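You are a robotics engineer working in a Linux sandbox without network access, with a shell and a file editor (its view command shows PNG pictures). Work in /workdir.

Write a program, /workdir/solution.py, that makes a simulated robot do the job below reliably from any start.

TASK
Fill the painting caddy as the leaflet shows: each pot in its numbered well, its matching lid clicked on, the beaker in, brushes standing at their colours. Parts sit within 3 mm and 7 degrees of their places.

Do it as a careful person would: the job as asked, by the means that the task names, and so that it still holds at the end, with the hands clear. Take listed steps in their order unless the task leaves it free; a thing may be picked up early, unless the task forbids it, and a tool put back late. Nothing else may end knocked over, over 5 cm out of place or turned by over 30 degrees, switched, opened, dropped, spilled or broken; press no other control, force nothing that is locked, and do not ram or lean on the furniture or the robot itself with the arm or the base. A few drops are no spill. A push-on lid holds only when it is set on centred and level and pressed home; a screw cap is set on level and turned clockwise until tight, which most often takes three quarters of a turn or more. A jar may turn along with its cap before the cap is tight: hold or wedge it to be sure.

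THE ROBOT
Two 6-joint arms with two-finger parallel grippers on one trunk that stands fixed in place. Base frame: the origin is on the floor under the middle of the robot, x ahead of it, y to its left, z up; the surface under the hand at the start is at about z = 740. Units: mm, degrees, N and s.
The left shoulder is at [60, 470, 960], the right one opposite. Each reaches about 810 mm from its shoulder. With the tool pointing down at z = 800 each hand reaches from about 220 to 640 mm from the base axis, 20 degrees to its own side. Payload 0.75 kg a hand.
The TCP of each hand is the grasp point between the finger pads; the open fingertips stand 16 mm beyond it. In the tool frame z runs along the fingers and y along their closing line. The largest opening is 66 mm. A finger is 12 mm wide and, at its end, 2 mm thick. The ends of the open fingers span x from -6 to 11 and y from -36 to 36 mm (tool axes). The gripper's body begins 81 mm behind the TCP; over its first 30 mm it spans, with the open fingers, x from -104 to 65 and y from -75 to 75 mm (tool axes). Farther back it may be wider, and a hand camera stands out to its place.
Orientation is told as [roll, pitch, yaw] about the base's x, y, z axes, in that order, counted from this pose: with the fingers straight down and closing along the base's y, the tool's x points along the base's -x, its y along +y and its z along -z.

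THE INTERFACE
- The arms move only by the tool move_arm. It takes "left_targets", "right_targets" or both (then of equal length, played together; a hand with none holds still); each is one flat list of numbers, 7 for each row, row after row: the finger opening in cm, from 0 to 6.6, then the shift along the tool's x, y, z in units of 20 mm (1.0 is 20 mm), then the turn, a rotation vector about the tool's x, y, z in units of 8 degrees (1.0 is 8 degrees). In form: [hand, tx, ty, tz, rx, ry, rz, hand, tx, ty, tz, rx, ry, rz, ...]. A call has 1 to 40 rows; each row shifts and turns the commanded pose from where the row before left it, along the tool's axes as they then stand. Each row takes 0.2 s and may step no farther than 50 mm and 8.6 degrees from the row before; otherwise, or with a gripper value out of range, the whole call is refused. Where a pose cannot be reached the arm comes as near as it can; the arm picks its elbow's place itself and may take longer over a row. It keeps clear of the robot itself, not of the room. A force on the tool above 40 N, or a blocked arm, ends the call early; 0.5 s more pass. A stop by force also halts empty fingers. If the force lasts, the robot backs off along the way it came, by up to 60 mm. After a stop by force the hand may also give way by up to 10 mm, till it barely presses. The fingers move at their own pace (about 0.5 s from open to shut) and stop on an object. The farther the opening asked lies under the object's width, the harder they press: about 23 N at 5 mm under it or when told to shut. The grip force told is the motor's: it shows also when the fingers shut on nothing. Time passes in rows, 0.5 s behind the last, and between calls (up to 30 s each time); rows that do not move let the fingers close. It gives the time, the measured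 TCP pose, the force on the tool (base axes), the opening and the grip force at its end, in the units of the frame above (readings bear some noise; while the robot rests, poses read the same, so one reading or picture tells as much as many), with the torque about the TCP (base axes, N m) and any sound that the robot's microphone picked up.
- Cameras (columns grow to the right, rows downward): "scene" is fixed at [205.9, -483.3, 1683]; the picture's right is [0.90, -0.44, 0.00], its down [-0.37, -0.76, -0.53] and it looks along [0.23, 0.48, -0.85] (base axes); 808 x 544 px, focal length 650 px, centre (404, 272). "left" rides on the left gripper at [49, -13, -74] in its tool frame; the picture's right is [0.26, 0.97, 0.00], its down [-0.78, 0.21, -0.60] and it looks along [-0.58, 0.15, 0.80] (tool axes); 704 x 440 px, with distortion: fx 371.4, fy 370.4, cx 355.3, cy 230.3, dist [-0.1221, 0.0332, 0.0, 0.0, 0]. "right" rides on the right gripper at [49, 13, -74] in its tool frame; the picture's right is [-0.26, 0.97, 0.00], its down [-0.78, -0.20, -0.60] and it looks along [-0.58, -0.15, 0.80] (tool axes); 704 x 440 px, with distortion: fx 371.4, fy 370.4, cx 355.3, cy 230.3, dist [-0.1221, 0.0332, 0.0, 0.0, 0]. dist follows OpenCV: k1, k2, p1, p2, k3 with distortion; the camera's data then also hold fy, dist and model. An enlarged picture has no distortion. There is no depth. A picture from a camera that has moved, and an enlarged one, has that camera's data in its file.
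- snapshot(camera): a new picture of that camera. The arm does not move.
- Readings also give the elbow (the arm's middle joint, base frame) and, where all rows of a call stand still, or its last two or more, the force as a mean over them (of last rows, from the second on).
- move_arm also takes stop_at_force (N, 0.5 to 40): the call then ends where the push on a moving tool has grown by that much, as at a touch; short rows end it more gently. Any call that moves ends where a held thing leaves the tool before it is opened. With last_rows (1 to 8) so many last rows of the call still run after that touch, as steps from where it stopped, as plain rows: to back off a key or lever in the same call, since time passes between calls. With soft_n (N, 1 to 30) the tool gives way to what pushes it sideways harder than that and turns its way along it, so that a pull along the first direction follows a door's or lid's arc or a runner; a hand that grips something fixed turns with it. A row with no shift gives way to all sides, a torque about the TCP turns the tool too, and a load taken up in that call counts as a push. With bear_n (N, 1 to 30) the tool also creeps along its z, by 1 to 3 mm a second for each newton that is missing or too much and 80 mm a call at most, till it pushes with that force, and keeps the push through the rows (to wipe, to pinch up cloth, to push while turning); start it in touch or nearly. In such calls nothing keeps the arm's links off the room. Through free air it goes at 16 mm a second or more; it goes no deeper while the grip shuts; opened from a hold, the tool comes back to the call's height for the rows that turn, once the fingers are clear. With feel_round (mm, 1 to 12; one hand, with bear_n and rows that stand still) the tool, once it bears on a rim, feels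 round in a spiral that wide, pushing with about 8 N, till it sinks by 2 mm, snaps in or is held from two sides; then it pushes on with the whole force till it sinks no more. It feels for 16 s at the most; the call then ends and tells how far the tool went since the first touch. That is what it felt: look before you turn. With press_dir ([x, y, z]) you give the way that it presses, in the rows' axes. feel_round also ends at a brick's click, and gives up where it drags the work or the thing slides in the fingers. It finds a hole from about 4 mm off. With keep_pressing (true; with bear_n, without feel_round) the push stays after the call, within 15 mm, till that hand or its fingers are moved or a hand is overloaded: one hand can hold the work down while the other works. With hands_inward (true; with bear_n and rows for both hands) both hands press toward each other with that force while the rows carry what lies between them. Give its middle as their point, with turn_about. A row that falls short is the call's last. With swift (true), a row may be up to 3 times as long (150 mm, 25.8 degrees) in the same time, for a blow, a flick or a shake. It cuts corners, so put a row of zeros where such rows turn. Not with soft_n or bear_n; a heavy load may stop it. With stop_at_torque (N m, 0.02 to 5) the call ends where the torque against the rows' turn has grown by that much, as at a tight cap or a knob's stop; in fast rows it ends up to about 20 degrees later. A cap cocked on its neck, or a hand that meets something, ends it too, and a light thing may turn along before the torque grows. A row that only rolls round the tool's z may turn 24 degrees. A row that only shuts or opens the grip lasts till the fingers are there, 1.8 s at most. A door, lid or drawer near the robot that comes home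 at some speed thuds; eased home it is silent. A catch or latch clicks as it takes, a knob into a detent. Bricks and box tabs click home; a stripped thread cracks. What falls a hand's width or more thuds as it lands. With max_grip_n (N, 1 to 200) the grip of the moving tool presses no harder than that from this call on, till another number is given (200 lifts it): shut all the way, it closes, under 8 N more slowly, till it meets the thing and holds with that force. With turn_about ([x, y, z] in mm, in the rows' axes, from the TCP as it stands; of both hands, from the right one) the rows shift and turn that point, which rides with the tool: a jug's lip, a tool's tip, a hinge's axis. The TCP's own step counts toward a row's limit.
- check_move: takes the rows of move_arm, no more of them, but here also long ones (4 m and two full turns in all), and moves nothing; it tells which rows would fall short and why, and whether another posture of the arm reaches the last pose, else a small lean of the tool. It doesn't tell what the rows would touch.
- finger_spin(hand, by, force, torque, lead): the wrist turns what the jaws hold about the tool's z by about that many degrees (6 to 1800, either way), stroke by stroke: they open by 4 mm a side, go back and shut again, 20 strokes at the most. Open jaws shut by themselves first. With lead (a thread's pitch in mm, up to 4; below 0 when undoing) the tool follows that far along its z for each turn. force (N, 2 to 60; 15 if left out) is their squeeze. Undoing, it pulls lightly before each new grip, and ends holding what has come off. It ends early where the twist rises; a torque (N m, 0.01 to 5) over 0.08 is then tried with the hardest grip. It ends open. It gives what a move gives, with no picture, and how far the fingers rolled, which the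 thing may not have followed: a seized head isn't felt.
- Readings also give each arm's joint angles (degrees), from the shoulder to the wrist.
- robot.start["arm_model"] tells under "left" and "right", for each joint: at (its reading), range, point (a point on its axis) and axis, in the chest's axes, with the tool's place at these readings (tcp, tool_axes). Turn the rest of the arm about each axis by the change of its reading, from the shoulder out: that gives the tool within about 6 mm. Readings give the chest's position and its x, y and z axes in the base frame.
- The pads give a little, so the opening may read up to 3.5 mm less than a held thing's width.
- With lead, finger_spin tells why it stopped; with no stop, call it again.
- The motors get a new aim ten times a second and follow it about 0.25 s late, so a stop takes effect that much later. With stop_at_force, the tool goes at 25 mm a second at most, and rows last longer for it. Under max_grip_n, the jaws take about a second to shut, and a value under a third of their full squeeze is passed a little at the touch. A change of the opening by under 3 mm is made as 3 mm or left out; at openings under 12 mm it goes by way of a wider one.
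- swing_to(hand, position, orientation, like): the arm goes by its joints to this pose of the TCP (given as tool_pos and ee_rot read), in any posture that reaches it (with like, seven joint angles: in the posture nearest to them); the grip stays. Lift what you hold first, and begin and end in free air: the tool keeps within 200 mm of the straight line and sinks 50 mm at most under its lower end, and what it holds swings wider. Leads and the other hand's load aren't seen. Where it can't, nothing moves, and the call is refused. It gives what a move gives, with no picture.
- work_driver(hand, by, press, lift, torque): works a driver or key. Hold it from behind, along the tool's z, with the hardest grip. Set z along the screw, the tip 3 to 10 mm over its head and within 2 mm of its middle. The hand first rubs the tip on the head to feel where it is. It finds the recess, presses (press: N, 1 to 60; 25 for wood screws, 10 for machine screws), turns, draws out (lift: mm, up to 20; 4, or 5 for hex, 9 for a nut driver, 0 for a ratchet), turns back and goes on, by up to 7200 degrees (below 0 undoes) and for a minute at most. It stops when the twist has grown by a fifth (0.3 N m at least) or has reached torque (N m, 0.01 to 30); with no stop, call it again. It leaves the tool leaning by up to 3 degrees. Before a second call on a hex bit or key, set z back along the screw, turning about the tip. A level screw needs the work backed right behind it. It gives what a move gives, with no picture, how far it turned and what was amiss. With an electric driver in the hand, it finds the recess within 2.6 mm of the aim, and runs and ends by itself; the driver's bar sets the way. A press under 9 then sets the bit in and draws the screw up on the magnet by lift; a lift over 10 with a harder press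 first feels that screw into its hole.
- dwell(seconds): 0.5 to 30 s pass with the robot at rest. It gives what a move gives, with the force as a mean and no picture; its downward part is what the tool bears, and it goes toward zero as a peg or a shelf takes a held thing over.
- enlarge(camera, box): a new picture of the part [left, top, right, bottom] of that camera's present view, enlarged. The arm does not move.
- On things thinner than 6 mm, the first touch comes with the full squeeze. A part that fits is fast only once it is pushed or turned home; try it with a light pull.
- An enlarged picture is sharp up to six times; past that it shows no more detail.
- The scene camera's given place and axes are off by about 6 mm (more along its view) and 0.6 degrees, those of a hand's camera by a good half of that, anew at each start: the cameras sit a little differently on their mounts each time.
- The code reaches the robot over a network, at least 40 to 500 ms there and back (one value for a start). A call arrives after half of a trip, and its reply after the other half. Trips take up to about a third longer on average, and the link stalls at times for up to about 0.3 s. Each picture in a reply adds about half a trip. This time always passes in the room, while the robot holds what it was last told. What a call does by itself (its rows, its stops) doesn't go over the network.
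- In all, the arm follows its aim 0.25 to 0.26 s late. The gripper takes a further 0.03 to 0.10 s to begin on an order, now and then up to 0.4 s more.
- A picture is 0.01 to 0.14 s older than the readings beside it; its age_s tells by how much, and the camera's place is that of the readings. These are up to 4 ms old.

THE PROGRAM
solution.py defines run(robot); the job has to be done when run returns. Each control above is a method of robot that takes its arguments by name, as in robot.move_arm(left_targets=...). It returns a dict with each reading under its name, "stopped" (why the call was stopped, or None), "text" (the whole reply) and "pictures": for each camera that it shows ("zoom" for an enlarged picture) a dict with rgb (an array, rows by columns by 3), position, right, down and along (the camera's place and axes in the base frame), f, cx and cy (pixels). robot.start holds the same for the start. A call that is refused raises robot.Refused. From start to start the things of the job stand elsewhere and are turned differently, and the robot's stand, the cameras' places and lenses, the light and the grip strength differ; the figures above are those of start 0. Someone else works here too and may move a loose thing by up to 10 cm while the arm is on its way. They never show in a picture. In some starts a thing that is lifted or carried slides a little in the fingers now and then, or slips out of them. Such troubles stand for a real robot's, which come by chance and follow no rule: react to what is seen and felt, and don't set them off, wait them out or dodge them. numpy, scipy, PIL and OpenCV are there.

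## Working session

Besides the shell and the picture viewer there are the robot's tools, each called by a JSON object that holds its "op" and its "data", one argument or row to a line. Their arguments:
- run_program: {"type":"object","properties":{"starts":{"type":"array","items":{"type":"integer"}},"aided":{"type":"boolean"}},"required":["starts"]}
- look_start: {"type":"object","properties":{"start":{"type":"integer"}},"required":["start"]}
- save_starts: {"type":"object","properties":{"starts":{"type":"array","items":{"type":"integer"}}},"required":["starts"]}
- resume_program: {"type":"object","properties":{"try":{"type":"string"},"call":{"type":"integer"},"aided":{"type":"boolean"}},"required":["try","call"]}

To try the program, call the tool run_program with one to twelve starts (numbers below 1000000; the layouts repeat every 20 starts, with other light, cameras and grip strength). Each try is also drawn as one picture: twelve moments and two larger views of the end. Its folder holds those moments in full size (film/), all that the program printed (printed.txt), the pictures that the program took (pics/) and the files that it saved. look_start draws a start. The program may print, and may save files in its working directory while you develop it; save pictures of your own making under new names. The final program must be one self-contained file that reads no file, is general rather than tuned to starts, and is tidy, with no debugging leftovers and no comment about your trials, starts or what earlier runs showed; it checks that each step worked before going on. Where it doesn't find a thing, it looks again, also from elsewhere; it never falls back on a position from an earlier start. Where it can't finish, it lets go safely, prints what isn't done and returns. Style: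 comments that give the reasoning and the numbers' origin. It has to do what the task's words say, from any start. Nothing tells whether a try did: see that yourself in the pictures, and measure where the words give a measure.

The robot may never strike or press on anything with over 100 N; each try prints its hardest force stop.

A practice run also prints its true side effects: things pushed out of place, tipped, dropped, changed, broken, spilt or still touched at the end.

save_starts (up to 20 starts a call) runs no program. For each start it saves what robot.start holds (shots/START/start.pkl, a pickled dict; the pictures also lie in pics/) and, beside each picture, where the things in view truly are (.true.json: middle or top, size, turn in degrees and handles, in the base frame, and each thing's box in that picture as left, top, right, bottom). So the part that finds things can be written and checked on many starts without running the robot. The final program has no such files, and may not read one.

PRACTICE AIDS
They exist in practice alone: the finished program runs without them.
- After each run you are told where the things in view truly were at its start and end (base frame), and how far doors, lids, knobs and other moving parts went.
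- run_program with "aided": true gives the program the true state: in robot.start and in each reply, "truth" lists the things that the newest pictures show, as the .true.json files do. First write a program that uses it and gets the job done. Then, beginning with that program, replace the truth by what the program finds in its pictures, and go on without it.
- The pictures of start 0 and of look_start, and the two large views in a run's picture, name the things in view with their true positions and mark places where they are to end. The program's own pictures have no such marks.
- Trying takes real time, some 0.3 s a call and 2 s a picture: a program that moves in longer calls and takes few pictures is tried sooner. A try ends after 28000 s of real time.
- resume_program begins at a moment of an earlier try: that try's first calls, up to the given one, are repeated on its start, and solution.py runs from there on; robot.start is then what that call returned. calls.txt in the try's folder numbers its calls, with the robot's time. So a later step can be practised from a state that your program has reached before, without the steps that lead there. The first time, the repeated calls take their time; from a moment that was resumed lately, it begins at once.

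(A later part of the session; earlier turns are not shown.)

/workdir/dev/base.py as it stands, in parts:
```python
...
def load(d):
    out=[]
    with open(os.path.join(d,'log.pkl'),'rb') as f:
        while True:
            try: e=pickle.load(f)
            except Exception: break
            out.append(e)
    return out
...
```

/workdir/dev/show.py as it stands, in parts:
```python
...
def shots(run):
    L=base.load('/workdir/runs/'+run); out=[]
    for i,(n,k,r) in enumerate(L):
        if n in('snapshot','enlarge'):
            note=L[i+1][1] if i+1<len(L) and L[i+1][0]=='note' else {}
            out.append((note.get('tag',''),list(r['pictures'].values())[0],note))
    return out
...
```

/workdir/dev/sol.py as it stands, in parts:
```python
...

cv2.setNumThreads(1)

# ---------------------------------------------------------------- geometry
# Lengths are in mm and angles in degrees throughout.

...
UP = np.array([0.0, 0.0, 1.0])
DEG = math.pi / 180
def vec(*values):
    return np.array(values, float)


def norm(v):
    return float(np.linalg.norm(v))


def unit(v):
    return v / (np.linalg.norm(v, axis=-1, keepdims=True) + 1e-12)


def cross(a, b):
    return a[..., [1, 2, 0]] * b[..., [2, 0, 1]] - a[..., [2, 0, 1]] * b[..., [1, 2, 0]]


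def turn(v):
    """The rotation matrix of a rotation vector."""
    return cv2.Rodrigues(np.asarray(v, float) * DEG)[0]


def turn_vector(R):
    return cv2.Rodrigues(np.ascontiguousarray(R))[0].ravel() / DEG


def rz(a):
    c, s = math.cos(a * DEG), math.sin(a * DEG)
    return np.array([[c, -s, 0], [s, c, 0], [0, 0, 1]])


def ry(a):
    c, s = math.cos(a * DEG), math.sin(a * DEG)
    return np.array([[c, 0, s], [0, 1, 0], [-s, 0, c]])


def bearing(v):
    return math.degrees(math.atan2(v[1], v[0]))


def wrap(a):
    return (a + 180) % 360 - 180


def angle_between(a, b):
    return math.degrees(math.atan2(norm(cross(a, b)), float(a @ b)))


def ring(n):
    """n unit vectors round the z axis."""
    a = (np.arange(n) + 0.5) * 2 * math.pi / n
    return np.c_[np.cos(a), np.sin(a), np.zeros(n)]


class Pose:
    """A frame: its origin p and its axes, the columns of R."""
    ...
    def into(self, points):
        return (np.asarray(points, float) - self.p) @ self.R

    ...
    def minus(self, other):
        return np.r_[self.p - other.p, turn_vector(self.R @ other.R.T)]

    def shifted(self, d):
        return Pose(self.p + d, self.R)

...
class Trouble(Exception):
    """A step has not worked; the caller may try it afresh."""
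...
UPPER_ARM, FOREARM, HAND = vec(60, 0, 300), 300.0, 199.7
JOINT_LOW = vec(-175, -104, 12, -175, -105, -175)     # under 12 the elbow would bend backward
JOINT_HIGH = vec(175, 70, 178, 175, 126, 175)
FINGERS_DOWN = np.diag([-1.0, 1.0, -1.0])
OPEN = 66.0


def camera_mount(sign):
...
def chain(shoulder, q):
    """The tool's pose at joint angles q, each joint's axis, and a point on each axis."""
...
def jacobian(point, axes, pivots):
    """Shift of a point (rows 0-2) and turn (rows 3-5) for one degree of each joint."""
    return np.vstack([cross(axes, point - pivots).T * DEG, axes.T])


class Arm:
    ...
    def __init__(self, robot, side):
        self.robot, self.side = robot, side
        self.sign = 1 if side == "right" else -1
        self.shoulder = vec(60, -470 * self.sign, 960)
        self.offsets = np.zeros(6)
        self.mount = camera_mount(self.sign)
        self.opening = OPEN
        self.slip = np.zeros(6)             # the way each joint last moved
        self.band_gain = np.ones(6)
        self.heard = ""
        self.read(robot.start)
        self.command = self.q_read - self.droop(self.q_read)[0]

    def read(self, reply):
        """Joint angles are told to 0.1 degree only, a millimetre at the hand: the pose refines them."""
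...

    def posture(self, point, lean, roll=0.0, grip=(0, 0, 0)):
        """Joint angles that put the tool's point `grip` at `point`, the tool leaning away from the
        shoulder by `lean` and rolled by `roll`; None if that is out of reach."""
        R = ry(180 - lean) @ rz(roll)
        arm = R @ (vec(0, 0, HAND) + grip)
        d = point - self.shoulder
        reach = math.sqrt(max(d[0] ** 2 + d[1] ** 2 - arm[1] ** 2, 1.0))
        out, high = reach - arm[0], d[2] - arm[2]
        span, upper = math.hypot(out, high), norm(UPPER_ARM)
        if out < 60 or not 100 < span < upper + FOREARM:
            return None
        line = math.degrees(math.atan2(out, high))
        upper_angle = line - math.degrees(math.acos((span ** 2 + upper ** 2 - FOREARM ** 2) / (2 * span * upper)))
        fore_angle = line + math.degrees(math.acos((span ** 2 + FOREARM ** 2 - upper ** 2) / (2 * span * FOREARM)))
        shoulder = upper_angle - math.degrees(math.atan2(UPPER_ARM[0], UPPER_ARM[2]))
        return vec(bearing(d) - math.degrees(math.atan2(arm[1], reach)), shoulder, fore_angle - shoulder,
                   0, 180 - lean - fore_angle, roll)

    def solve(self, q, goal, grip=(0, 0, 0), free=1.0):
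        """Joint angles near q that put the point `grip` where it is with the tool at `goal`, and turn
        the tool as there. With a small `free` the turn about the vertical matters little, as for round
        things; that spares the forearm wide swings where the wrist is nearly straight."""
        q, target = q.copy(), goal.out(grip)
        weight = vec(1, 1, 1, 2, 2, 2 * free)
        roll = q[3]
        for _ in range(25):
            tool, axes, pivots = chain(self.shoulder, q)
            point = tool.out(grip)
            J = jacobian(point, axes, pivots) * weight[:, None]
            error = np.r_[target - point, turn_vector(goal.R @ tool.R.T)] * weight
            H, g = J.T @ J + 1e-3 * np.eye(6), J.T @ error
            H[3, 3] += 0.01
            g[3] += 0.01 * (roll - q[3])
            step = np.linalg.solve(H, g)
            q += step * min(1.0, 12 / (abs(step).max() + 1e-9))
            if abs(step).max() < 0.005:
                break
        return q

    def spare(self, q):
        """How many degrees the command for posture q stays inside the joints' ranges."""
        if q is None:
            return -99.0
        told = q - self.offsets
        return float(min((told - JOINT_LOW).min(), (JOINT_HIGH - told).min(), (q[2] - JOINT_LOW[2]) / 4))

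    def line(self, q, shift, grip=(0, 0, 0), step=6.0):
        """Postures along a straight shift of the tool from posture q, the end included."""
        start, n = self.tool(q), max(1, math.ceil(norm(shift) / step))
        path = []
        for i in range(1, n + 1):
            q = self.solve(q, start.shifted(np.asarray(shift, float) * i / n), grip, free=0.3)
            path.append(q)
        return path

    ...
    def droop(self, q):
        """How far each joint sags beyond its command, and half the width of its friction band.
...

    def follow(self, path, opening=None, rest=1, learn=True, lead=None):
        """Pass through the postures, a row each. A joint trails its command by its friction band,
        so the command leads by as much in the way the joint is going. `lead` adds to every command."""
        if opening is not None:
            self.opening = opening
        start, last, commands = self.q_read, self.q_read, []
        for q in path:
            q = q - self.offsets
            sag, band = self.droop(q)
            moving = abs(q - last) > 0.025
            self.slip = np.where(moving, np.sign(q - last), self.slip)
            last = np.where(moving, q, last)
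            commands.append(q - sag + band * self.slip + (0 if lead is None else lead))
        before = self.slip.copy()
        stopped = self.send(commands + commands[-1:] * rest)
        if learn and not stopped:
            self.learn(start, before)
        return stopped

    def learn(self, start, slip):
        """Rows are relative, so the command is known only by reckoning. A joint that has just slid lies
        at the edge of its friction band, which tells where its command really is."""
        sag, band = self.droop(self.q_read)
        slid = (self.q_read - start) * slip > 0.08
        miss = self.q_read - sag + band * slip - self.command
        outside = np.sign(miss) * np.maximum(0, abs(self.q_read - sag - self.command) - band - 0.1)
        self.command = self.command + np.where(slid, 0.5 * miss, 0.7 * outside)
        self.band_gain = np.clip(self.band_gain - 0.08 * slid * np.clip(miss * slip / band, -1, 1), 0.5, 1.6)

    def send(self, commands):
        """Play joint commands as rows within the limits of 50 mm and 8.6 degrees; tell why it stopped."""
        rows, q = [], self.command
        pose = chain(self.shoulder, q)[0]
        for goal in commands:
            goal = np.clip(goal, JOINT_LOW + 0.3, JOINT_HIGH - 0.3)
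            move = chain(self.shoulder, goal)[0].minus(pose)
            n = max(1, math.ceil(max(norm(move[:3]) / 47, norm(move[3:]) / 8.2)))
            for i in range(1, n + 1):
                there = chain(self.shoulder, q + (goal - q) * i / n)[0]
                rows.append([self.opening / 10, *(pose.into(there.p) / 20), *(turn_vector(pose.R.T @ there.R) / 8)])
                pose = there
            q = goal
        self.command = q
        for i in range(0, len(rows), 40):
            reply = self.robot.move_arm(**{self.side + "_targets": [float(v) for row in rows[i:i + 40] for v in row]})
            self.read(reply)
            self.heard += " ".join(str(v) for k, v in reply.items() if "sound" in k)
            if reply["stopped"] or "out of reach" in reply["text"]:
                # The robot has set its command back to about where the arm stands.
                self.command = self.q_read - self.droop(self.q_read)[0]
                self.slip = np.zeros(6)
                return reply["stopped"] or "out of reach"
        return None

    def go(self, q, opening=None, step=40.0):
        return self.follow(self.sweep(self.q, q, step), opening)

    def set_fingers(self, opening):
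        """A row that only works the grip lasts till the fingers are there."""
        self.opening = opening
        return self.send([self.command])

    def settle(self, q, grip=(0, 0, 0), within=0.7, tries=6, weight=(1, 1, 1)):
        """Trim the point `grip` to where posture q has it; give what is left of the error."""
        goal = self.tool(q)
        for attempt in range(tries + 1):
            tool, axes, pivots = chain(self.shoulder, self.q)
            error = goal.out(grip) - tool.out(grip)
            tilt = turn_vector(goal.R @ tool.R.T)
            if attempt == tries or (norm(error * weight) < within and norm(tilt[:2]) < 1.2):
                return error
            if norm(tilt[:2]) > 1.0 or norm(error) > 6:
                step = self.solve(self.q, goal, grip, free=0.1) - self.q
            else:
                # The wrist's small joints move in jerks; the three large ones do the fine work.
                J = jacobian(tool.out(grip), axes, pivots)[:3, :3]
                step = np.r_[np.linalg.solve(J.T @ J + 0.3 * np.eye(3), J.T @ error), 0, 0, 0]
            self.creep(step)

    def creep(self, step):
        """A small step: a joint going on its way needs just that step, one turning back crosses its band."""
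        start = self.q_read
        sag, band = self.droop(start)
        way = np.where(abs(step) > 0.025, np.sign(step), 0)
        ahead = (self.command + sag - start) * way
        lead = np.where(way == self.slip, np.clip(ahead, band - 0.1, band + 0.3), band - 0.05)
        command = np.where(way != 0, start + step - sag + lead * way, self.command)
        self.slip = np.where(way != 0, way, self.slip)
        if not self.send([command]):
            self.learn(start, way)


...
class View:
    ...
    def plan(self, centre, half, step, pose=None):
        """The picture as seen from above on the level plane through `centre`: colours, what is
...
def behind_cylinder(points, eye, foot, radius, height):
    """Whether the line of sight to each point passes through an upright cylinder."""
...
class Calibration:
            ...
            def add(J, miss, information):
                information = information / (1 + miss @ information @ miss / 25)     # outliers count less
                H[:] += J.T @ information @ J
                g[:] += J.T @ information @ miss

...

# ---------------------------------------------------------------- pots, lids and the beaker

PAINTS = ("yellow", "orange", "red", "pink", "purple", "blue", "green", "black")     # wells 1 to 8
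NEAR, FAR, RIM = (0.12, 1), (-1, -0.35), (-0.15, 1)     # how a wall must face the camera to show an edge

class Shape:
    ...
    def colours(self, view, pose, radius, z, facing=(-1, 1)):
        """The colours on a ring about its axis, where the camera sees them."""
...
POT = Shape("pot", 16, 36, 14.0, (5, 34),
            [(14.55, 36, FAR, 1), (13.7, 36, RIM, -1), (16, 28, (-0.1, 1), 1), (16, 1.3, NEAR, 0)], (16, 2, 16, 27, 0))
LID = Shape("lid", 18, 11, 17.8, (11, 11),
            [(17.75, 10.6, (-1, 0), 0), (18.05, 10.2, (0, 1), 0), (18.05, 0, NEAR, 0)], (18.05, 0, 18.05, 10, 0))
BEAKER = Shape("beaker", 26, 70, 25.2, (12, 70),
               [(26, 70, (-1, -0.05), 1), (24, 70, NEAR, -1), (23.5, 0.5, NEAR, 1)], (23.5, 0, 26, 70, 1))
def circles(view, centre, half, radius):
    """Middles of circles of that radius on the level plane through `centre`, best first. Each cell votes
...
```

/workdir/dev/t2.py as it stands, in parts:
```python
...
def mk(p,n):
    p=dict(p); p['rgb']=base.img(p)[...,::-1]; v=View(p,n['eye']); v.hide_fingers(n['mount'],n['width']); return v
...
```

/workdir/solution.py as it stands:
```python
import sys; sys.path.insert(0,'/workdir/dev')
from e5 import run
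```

View /workdir/tmp/m.png

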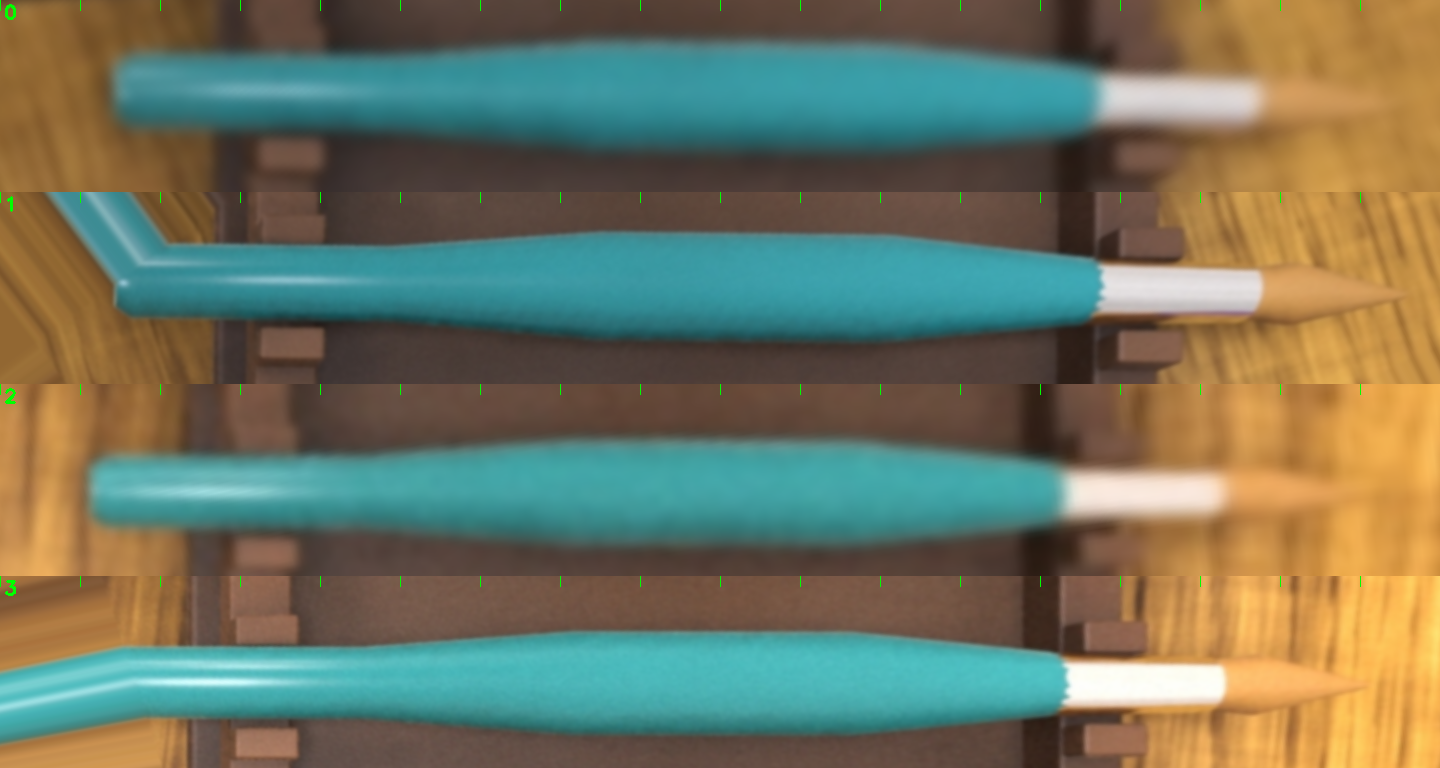

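```bash
cd /workdir/src; python3 - <<'EOF'
s=open('20_arm.py').read()
a=s.index("    def posture(self"); b=s.index("    def solve(self")
s=s[:a]+'''    def joints(self, pose):
        """Joint angles for a pose of the tool, the elbow up; None if it is out of reach."""
        d = pose.out((0, 0, -HAND)) - self.shoulder
        out, span, upper = norm(d[:2]), norm(d), norm(UPPER_ARM)
        if out < 60 or not 100 < span < upper + FOREARM:
            return None
        line = math.degrees(math.atan2(out, d[2]))
        upper_angle = line - math.degrees(math.acos((span ** 2 + upper ** 2 - FOREARM ** 2) / (2 * span * upper)))
        fore_angle = line + math.degrees(math.acos((span ** 2 + FOREARM ** 2 - upper ** 2) / (2 * span * FOREARM)))
        shoulder = upper_angle - math.degrees(math.atan2(UPPER_ARM[0], UPPER_ARM[2]))
        wrist = (rz(bearing(d)) @ ry(fore_angle)).T @ pose.R
        roll = (bearing(wrist[:, 2]) + 90) % 180 - 90
        wrist = rz(-roll) @ wrist
        return vec(bearing(d), shoulder, fore_angle - shoulder, roll,
                   bearing(wrist[[2, 0], 2]), bearing(wrist[1, [1, 0]]))

    def posture(self, point, lean, grip=(0, 0, 0), swing=0.0, roll=0.0):
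        """Joint angles that put the tool's point `grip` at `point`. The tool leans away from the shoulder
        by `lean`, is turned about the vertical by `swing` and about its own axis by `roll`."""
        R = ry(180 - lean) @ rz(roll)
        d = point - self.shoulder
        aside = math.degrees(math.asin(np.clip((R @ grip)[1] / norm(d[:2]), -1, 1)))
        R = rz(bearing(d) - aside + swing) @ R
        return self.joints(Pose(point - R @ grip, R))

    def raised(self, q, height):
        """Posture q lifted to about that height by the shoulder alone, which is always within reach;
        the wrist keeps the tool's lean."""
        tool = self.tool(q)
        if tool.p[2] >= height:
            return q
        wrist = tool.out((0, 0, -HAND)) - self.shoulder
        high = min(wrist[2] + height - tool.p[2], 0.8 * norm(wrist))
        lifted = rz(bearing(wrist)) @ vec(math.sqrt(norm(wrist) ** 2 - high ** 2), 0, high)
        if abs(q[3]) < 0.5 or abs(q[4]) > 12:
            return self.joints(tool.shifted(lifted - wrist))
        return self.solve(q, tool.shifted(lifted - wrist), free=0.1)

'''+s[b:]
a=s.index("    def spare(self"); b=s.index("    def line(self")
s=s[:a]+'''    def spare(self, q):
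        """How many degrees posture q stays inside the joints' ranges."""
        if q is None:
            return -99.0
        told = q - self.offsets
        return float(min((told - JOINT_LOW).min(), (JOINT_HIGH - told).min(), (q[2] - JOINT_LOW[2]) / 3))

'''+s[b:]
a=s.index("    def follow(self"); b=s.index("    def learn(self")
s=s[:a]+'''    def lead(self, q, force, grip):
        """What to add to the commands at posture q for the point `grip` to push with `force`."""
        tool, axes, pivots = chain(self.shoulder, q)
        return jacobian(tool.out(grip), axes, pivots)[:3].T @ force / DEG / 1000 / STIFFNESS

    def follow(self, path, opening=None, touching=False, lead=0.0):
        """Pass through the postures, a row each. A joint trails its command by its friction band,
        so the command leads by as much in the way the joint is going. `lead` adds to every command."""
        if opening is not None:
            self.opening = opening
        start, last, commands = self.q_read, self.q_read, []
        for q in path:
            q = q - self.offsets
            sag, band = self.droop(q)
            moving = abs(q - last) > 0.025
            self.slip = np.where(moving, np.sign(q - last), self.slip)
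            last = np.where(moving, q, last)
            commands.append(q - sag + band * self.slip + lead)
        self.send(commands + commands[-1:])
        if not touching:
            self.learn(start, self.slip)

'''+s[b:]
a=s.index("    def send(self"); b=s.index("    def settle(self")
s=s[:a]+'''    def send(self, commands):
        """Play joint commands as rows within the limits of 50 mm and 8.6 degrees."""
        rows, q = [], self.command
        pose = chain(self.shoulder, q)[0]
        for goal in commands:
            goal = np.clip(goal, JOINT_LOW + 0.3, JOINT_HIGH - 0.3)
            move = chain(self.shoulder, goal)[0].minus(pose)
            n = max(1, math.ceil(max(norm(move[:3]) / 45, norm(move[3:]) / 8)))
            for i in range(1, n + 1):
                there = chain(self.shoulder, q + (goal - q) * i / n)[0]
                rows.append([self.opening / 10, *(pose.into(there.p) / 20), *(turn_vector(pose.R.T @ there.R) / 8)])
                pose = there
            q = goal
        self.command = q
        for i in range(0, len(rows), 40):
            reply = self.robot.move_arm(**{self.side + "_targets": [float(v) for row in rows[i:i + 40] for v in row]})
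            self.read(reply)
            self.clicked |= "click" in reply["text"]
            if any(w in reply["text"] for w in ("click", "sound", "thud", "reach")): log("TEXT", [l for l in reply["text"].splitlines() if any(w in l for w in ("click", "sound", "thud", "reach"))])  #D
            if reply["stopped"] or "out of reach" in reply["text"]:
                # The robot has set its command back to about where the arm stands.
                self.command = self.q_read - self.droop(self.q_read)[0]
                self.slip = np.zeros(6)
                raise Trouble(reply["stopped"] or "out of reach")

    def shift(self, by, grip=(0, 0, 0), step=12.0, **how):
        self.follow(self.line(self.q, by, grip, step), **how)

    def relax(self):
        """Take all push out of the commands, so that the hand does not jump when it lets go."""
        self.send([self.q_read - self.droop(self.q_read)[0]])

    def set_fingers(self, opening):
        """A row that only works the grip lasts till the fingers are there."""
        self.opening = opening
        self.send([self.command])

'''+s[b:]
s=s.replace('''        if not self.send([command]):
            self.learn(start, way)''','''        self.send([command])
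        self.learn(start, way)''')
s=s.replace('''self.heard = ""''','''self.clicked = False
        self.held = None                    # the thing in the fingers
        self.hold = None                    # its pose in the tool frame''')
s=s.replace('''OPEN = 66.0
''','''OPEN = 66.0
STIFFNESS = vec(2, 4.3, 4.8, 1, 1.6, 0.5)             # N m a degree, measured by pressing on things
''')
open('20_arm.py','w').write(s)
s=open('10_geometry.py').read()
s=s.replace('''cv2.setNumThreads(1)
''','''cv2.setNumThreads(1)
def log(*a): pass  #D
def mark(*a, **k): pass  #D
''')
s=s.replace('''def ring(n):''','''def aligning(a, b):
    """The shortest turn that takes direction a to direction b."""
    return turn(unit(cross(a, b)) * angle_between(a, b))


def ring(n):''')
open('10_geometry.py','w').write(s)

s=open('50_things.py').read()
s=s.replace("# ---------------------------------------------------------------- pots, lids and the beaker","# ---------------------------------------------------------------- the things")
s=s.replace('''PAINTS = ("yellow", "orange", "red", "pink", "purple", "blue", "green", "black")     # wells 1 to 8
''','''# The leaflet's colours for wells 1 to 8, and for the brush holes from the left.
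PAINTS = ("yellow", "orange", "red", "pink", "purple", "blue", "green", "black")
HANDLES = ("teal", "white", "orange")
HUES = {"yellow": 51, "orange": 24, "red": 0, "pink": 318, "purple": 267, "blue": 216, "green": 147, "teal": 183}
''')
s+='''

def hue_saturation_value(rgb):
    rgb = np.asarray(rgb, np.float32)
    return np.moveaxis(cv2.cvtColor(rgb.reshape(1, -1, 3), cv2.COLOR_RGB2HSV).reshape(rgb.shape), -1, 0)


def paint_of(rgb):
    """Which paint a colour is, or None. Light and glare change a paint's brightness but hardly its hue."""
    hue, saturation, value = hue_saturation_value(rgb)
    if saturation < 0.3 and value < 140:
        return "black"
    paint = min(PAINTS[:7], key=lambda name: abs(wrap(hue - HUES[name])))
    palest = {"pink": 0.05, "yellow": 0.4, "orange": 0.55}.get(paint, 0.3)      # the wood's is 0.3 to 0.55
    return paint if abs(wrap(hue - HUES[paint])) < 25 and saturation > palest else None


def colour_of(view, shape, pose):
    """The colour of a round thing that is thought to be at `pose`; None if it does not look like one."""
    top = shape.colours(view, pose, *shape.patch)
    if len(top) < 8:
        return None
    top = np.median(top, 0)
    if shape is LID:
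        # A pot's top is a circle too, but has a white rim.
        edge = np.log(shape.colours(view, pose, 15, shape.height) + 15)
        even = len(edge) > 8 and np.percentile(abs(edge - np.log(top + 15)).max(1), 85) < 0.35
        return paint_of(top) if even else None
    wall = shape.colours(view, pose, shape.mouth + 1, shape.height - 4, (0.2, 1))
    if len(wall) > 2 and hue_saturation_value(np.median(wall, 0))[1] > 0.35:
        return None
    return paint_of(top) if shape is POT else "white"


def spot_round(view, shape, centre, half, covers=()):
    """Upright things of a shape with their feet near `centre`, as (colour, fit)."""
    for _, top in circles(view, centre + shape.height * UP, half, shape.mouth)[:24]:
        fit = shape.fit(view, Pose(top - shape.height * UP), (4, 4, 1, 0.2, 0.2, 0.01), 2.5, covers)
        if fit.share > 0.62 and fit.agree > 30:
            colour = colour_of(view, shape, fit.pose)
            if colour:
                yield colour, fit


class Brush(Shape):
    """Its z axis runs from the handle's end to the bristles."""

    # Radii along it, measured in enlarged pictures. The painted handle ends at 122 mm.
    ALONG = vec(0, 0.5, 1, 2, 3, 34, 60, 96, 122, 142, 146, 160)
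    RADII = vec(2.4, 3.2, 3.6, 4.15, 4.45, 4.5, 6.5, 6.5, 3.8, 3.2, 3.7, 0.3)

    def __init__(self):
        super().__init__("brush", 6.5, 160, None, None, None, None)

    def outline(self, covers=(), sunk=0.0):
        def outline(pose, view):
            eye = pose.into(view.pose.p)
            s = np.arange(4.5, 120, 3.0)
            radius = np.interp(s, self.ALONG, self.RADII)
            slope = (np.interp(s + 0.1, self.ALONG, self.RADII) - radius) * 10
            aside = unit(cross(UP, eye))
            points = [s[:, None] * UP + sign * radius[:, None] * aside for sign in (1, -1)]
            tangents = [sign * UP + slope[:, None] * aside for sign in (1, -1)]
            # The rounded end: its outermost point in each direction across the line of sight.
            down = unit(cross(aside, eye)) * -np.sign(cross(aside, eye)[2])
            for angle in np.radians(np.arange(-60, 61, 10)):
                out = math.cos(angle) * down + math.sin(angle) * aside
                k = np.argmax(self.ALONG[:5] * out[2] + self.RADII[:5] * norm(out[:2]))
                points.append([self.ALONG[k] * UP + self.RADII[k] * unit(out * (1, 1, 0))])
                tangents.append([unit(cross(eye, out))])
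            points, tangents = np.vstack(points), np.vstack(tangents)
            shown = points[:, 2] > sunk - 0.1
            points = pose.out(points)
            for foot, radius, height in covers:
                shown &= ~behind_cylinder(points, view.pose.p, foot, radius + 1, height + 1)
            return points[shown], tangents[shown] @ pose.R.T, changing
        return outline


BRUSH = Brush()


def lying(end, direction):
    """The pose of a brush that lies with its handle's end at `end`, pointing that way."""
    return Pose(end, rz(direction) @ ry(90))


def looks_like(rgb, colour):
    """Which pixels have a handle's colour."""
    hue, saturation, value = hue_saturation_value(rgb)
    if colour == "white":
        return (saturation < 0.2) & (value > 115)
    if colour == "orange":
        return (abs(hue - 22) < 11) & (saturation > 0.6) & (value > 105)     # the wood's hue is 35 to 42
    return (abs(hue - HUES[colour]) < 20) & (saturation > 0.25)


def spot_brush(view, colour, centre, half):
    """A lying brush with its axis at the height of `centre`: a bar of its colour that is clear on both sides."""
    step, n = 2.0, 36
    rgb, seen, cells = view.plan(centre, (half, half), step)
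    like = (looks_like(rgb, colour) & seen).astype(np.float32)
    if like.sum() < 120:
        return None
    grid = np.stack(np.meshgrid(*[np.arange(-n, n + 1) * step] * 2, indexing="ij"), -1)
    best = (0.5, None, None)
    for direction in range(0, 360, 5):
        along, across = np.moveaxis(grid @ rz(direction)[:2, :2] + (61, 0), -1, 0)
        out = np.maximum(abs(across) - np.interp(along, BRUSH.ALONG, BRUSH.RADII), -along) + 99 * (along > 122)
        inside, outside = out < 0, (out > 2) & (out < 7)
        pattern = (inside / inside.sum() - outside / outside.sum()).astype(np.float32)
        _, score, _, (j, i) = cv2.minMaxLoc(cv2.filter2D(like, -1, pattern, borderType=cv2.BORDER_CONSTANT))
        if score > best[0]:
            best = (score, cells[i, j], direction)
    _, middle, direction = best
    if middle is None:
        return None
    # The handle is nearly the same both ways round; only the fitted edges tell its ends apart.
    fits = [BRUSH.fit(view, lying(middle - (61 + more) * rz(way)[:, 0], way), (6, 6, 1.5, 0.5, 0.5, 4), 4)
            for way in (direction, direction + 180) for more in (0, 10, -10)]
    fit = max(fits, key=lambda f: f.agree)
    return fit if fit.share > 0.6 and fit.agree > 40 else None


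class Thing:
    def __init__(self, shape, colour, place):
        self.shape, self.colour = shape, colour
        self.place = place          # where its foot belongs, in the caddy's frame
        self.pose = None            # where it was last seen or put
        self.seen_from = math.inf   # from how far
        self.placed = False

    def __str__(self):
        return f"{self.colour} {self.shape.name}"
'''
open('50_things.py','w').write(s)
EOF
cd ../dev; cat > build.py <<'EOF'
import glob,sys
def source(final=False):
    s=''.join(open(f).read() for f in sorted(glob.glob('/workdir/src/*.py')))
    return ''.join(l for l in s.splitlines(True) if not l.rstrip().endswith('#D')) if final else s
if __name__=='__main__':
    open('/workdir/dev/sol.py','w').write(source())
    if 'final' in sys.argv: open('/workdir/solution.py','w').write(source(True))
EOF
python3 build.py; cat > t5.py <<'EOF'
from t2 import *
for d in sorted(glob.glob('../runs/008_*')):
    run=d.split('/')[-1]; last=base.load(d)[-1][1]; T=last['T']; C=last['final']; c=T['painting caddy']; P=Pose((*c['centre'][:2],740),rz(c['yaw']))
    W={n:C.out(P.into(t['centre'])) for n,t in T.items()}; t0=time.time(); lids={}; bad=[]; br=[]; ok=set()
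    for k,(t,p,n) in enumerate(show.shots(run)):
        if t in('cal','leaflet') and k not in(4,9): continue
        v=mk(p,n); ctr=vec(560,(330 if n['side']=='left' else -200),740)
        for sh in(POT,LID,BEAKER):
            for col,f in spot_round(v,sh,ctr,330):
                top=f.pose.p+sh.height*UP; e=v.pose.p; at=top+(e-top)*(770-top[2])/(e[2]-top[2])
                if (abs(C.into(at)[:2])<(160,75)).all(): continue
                nm={'pot':col+' paint pot','lid':col+' pot lid','beaker':'rinse beaker'}[sh.name]
                if sh is LID: lids.setdefault(col,[]).append(f.pose.p[:2])
                if nm in W and norm((W[nm]-f.pose.p)[:2])>10: bad.append((k,nm,f.pose.p.round(),f.agree,f.visible))
                else: ok.add(nm)
        if n['side']=='right':
            for col in HANDLES:
                f=spot_brush(v,col,vec(560,-300,756),300); nm=col+' class brush'
                if f: br.append('%s%d:%.0f,%.1f,%d'%(col[0],k,norm((f.pose.out((0,0,80))-W[nm])[:2]),wrap(bearing(f.pose.axis)-T[nm]['yaw']-90),f.share*100))
    print(run,len(ok),'lids',{c:(len(p),int(np.ptp(p,axis=0).max())) for c,p in lids.items()},'bad',bad,'\n   ',*br,round(time.time()-t0))
EOF
python3 t5.py
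```

```text
008_start22 13 lids {'orange': (2, 1), 'pink': (2, 0), 'green': (2, 1), 'purple': (2, 0), 'yellow': (1, 0)} bad [] 
    t21:3,-0.2,92 o21:3,-0.1,98 8
008_start23 15 lids {'orange': (2, 405), 'blue': (2, 0), 'pink': (2, 0), 'green': (2, 1), 'yellow': (1, 0), 'purple': (1, 0)} bad [(14, 'orange pot lid', array([655., 299., 739.]), 35, 54)] 
    o18:183,-117.9,70 o20:318,-110.2,82 t21:4,-0.6,82 w21:7,176.2,68 o21:3,-0.3,95 10
008_start25 16 lids {'orange': (3, 3), 'green': (3, 3), 'red': (2, 603), 'blue': (2, 1), 'yellow': (2, 1), 'pink': (3, 2), 'purple': (3, 1)} bad [(15, 'red pot lid', array([605., 579., 740.]), 45, 54)] 
    w9:295,115.0,62 o18:332,-67.9,64 t19:4,-0.2,97 w19:3,-0.3,100 o19:4,-0.4,96 t20:3,-0.2,100 w20:7,179.6,75 o20:3,-0.2,95 t21:3,-0.2,100 w21:1,-0.0,90 o21:8,-0.2,95 12
008_start26 16 lids {'orange': (3, 2), 'black': (2, 673), 'pink': (4, 1), 'purple': (3, 1), 'green': (2, 1), 'blue': (1, 0), 'yellow': (2, 1), 'red': (1, 0)} bad [] 
    t19:12,0.9,82 o19:2,0.8,100 t20:2,0.9,95 w20:2,0.9,93 o20:1,0.9,93 t21:2,1.3,97 o21:2,1.2,98 t22:2,1.2,90 11
008_start27 14 lids {'pink': (4, 397), 'green': (4, 3), 'red': (2, 1), 'black': (4, 2), 'purple': (3, 1), 'blue': (1, 0), 'yellow': (2, 1)} bad [] 
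    w18:4,-0.8,94 8
008_start29 17 lids {'pink': (4, 410), 'black': (2, 21), 'green': (2, 1), 'purple': (2, 1), 'blue': (1, 0), 'yellow': (1, 0), 'red': (1, 0), 'orange': (1, 0)} bad [] 
    o19:188,98.0,69 o20:312,-77.7,73 t21:2,0.4,95 o21:1,0.4,97 9
008_start30 15 lids {'orange': (2, 4), 'blue': (2, 2), 'purple': (3, 2), 'green': (3, 3), 'pink': (2, 3), 'red': (1, 0), 'yellow': (1, 0)} bad [] 
    t19:4,-178.4,74 o19:1,0.1,100 o20:4,-178.3,73 t21:5,0.2,95 w21:2,0.2,100 o21:2,0.1,98 10
008_start31 15 lids {'orange': (2, 0), 'pink': (4, 473), 'blue': (2, 1), 'purple': (3, 2), 'green': (2, 2), 'red': (1, 0)} bad [] 
    w9:486,23.2,60 t18:16,-0.0,64 w18:11,0.1,88 t21:6,179.1,67 o21:8,0.1,95 9
008_start33 16 lids {'pink': (2, 2), 'green': (4, 2), 'black': (2, 377), 'red': (2, 1), 'orange': (1, 0), 'purple': (3, 3), 'blue': (1, 0), 'yellow': (3, 66)} bad [(21, 'yellow pot lid', array([ 586., -339.,  740.]), 34, 54)] 
    t19:6,-179.2,76 w19:8,-177.2,70 o19:4,0.6,100 t22:2,0.3,97 w22:3,179.1,75 9
008_start39 17 lids {'yellow': (3, 603), 'red': (1, 0), 'pink': (4, 2), 'green': (3, 1), 'orange': (2, 1), 'purple': (1, 0), 'blue': (1, 0), 'black': (1, 0)} bad [(16, 'yellow pot lid', array([665., 414., 740.]), 45, 54)] 
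    w9:474,-5.9,63 t21:8,-0.8,91 o21:6,-0.7,97 10
```

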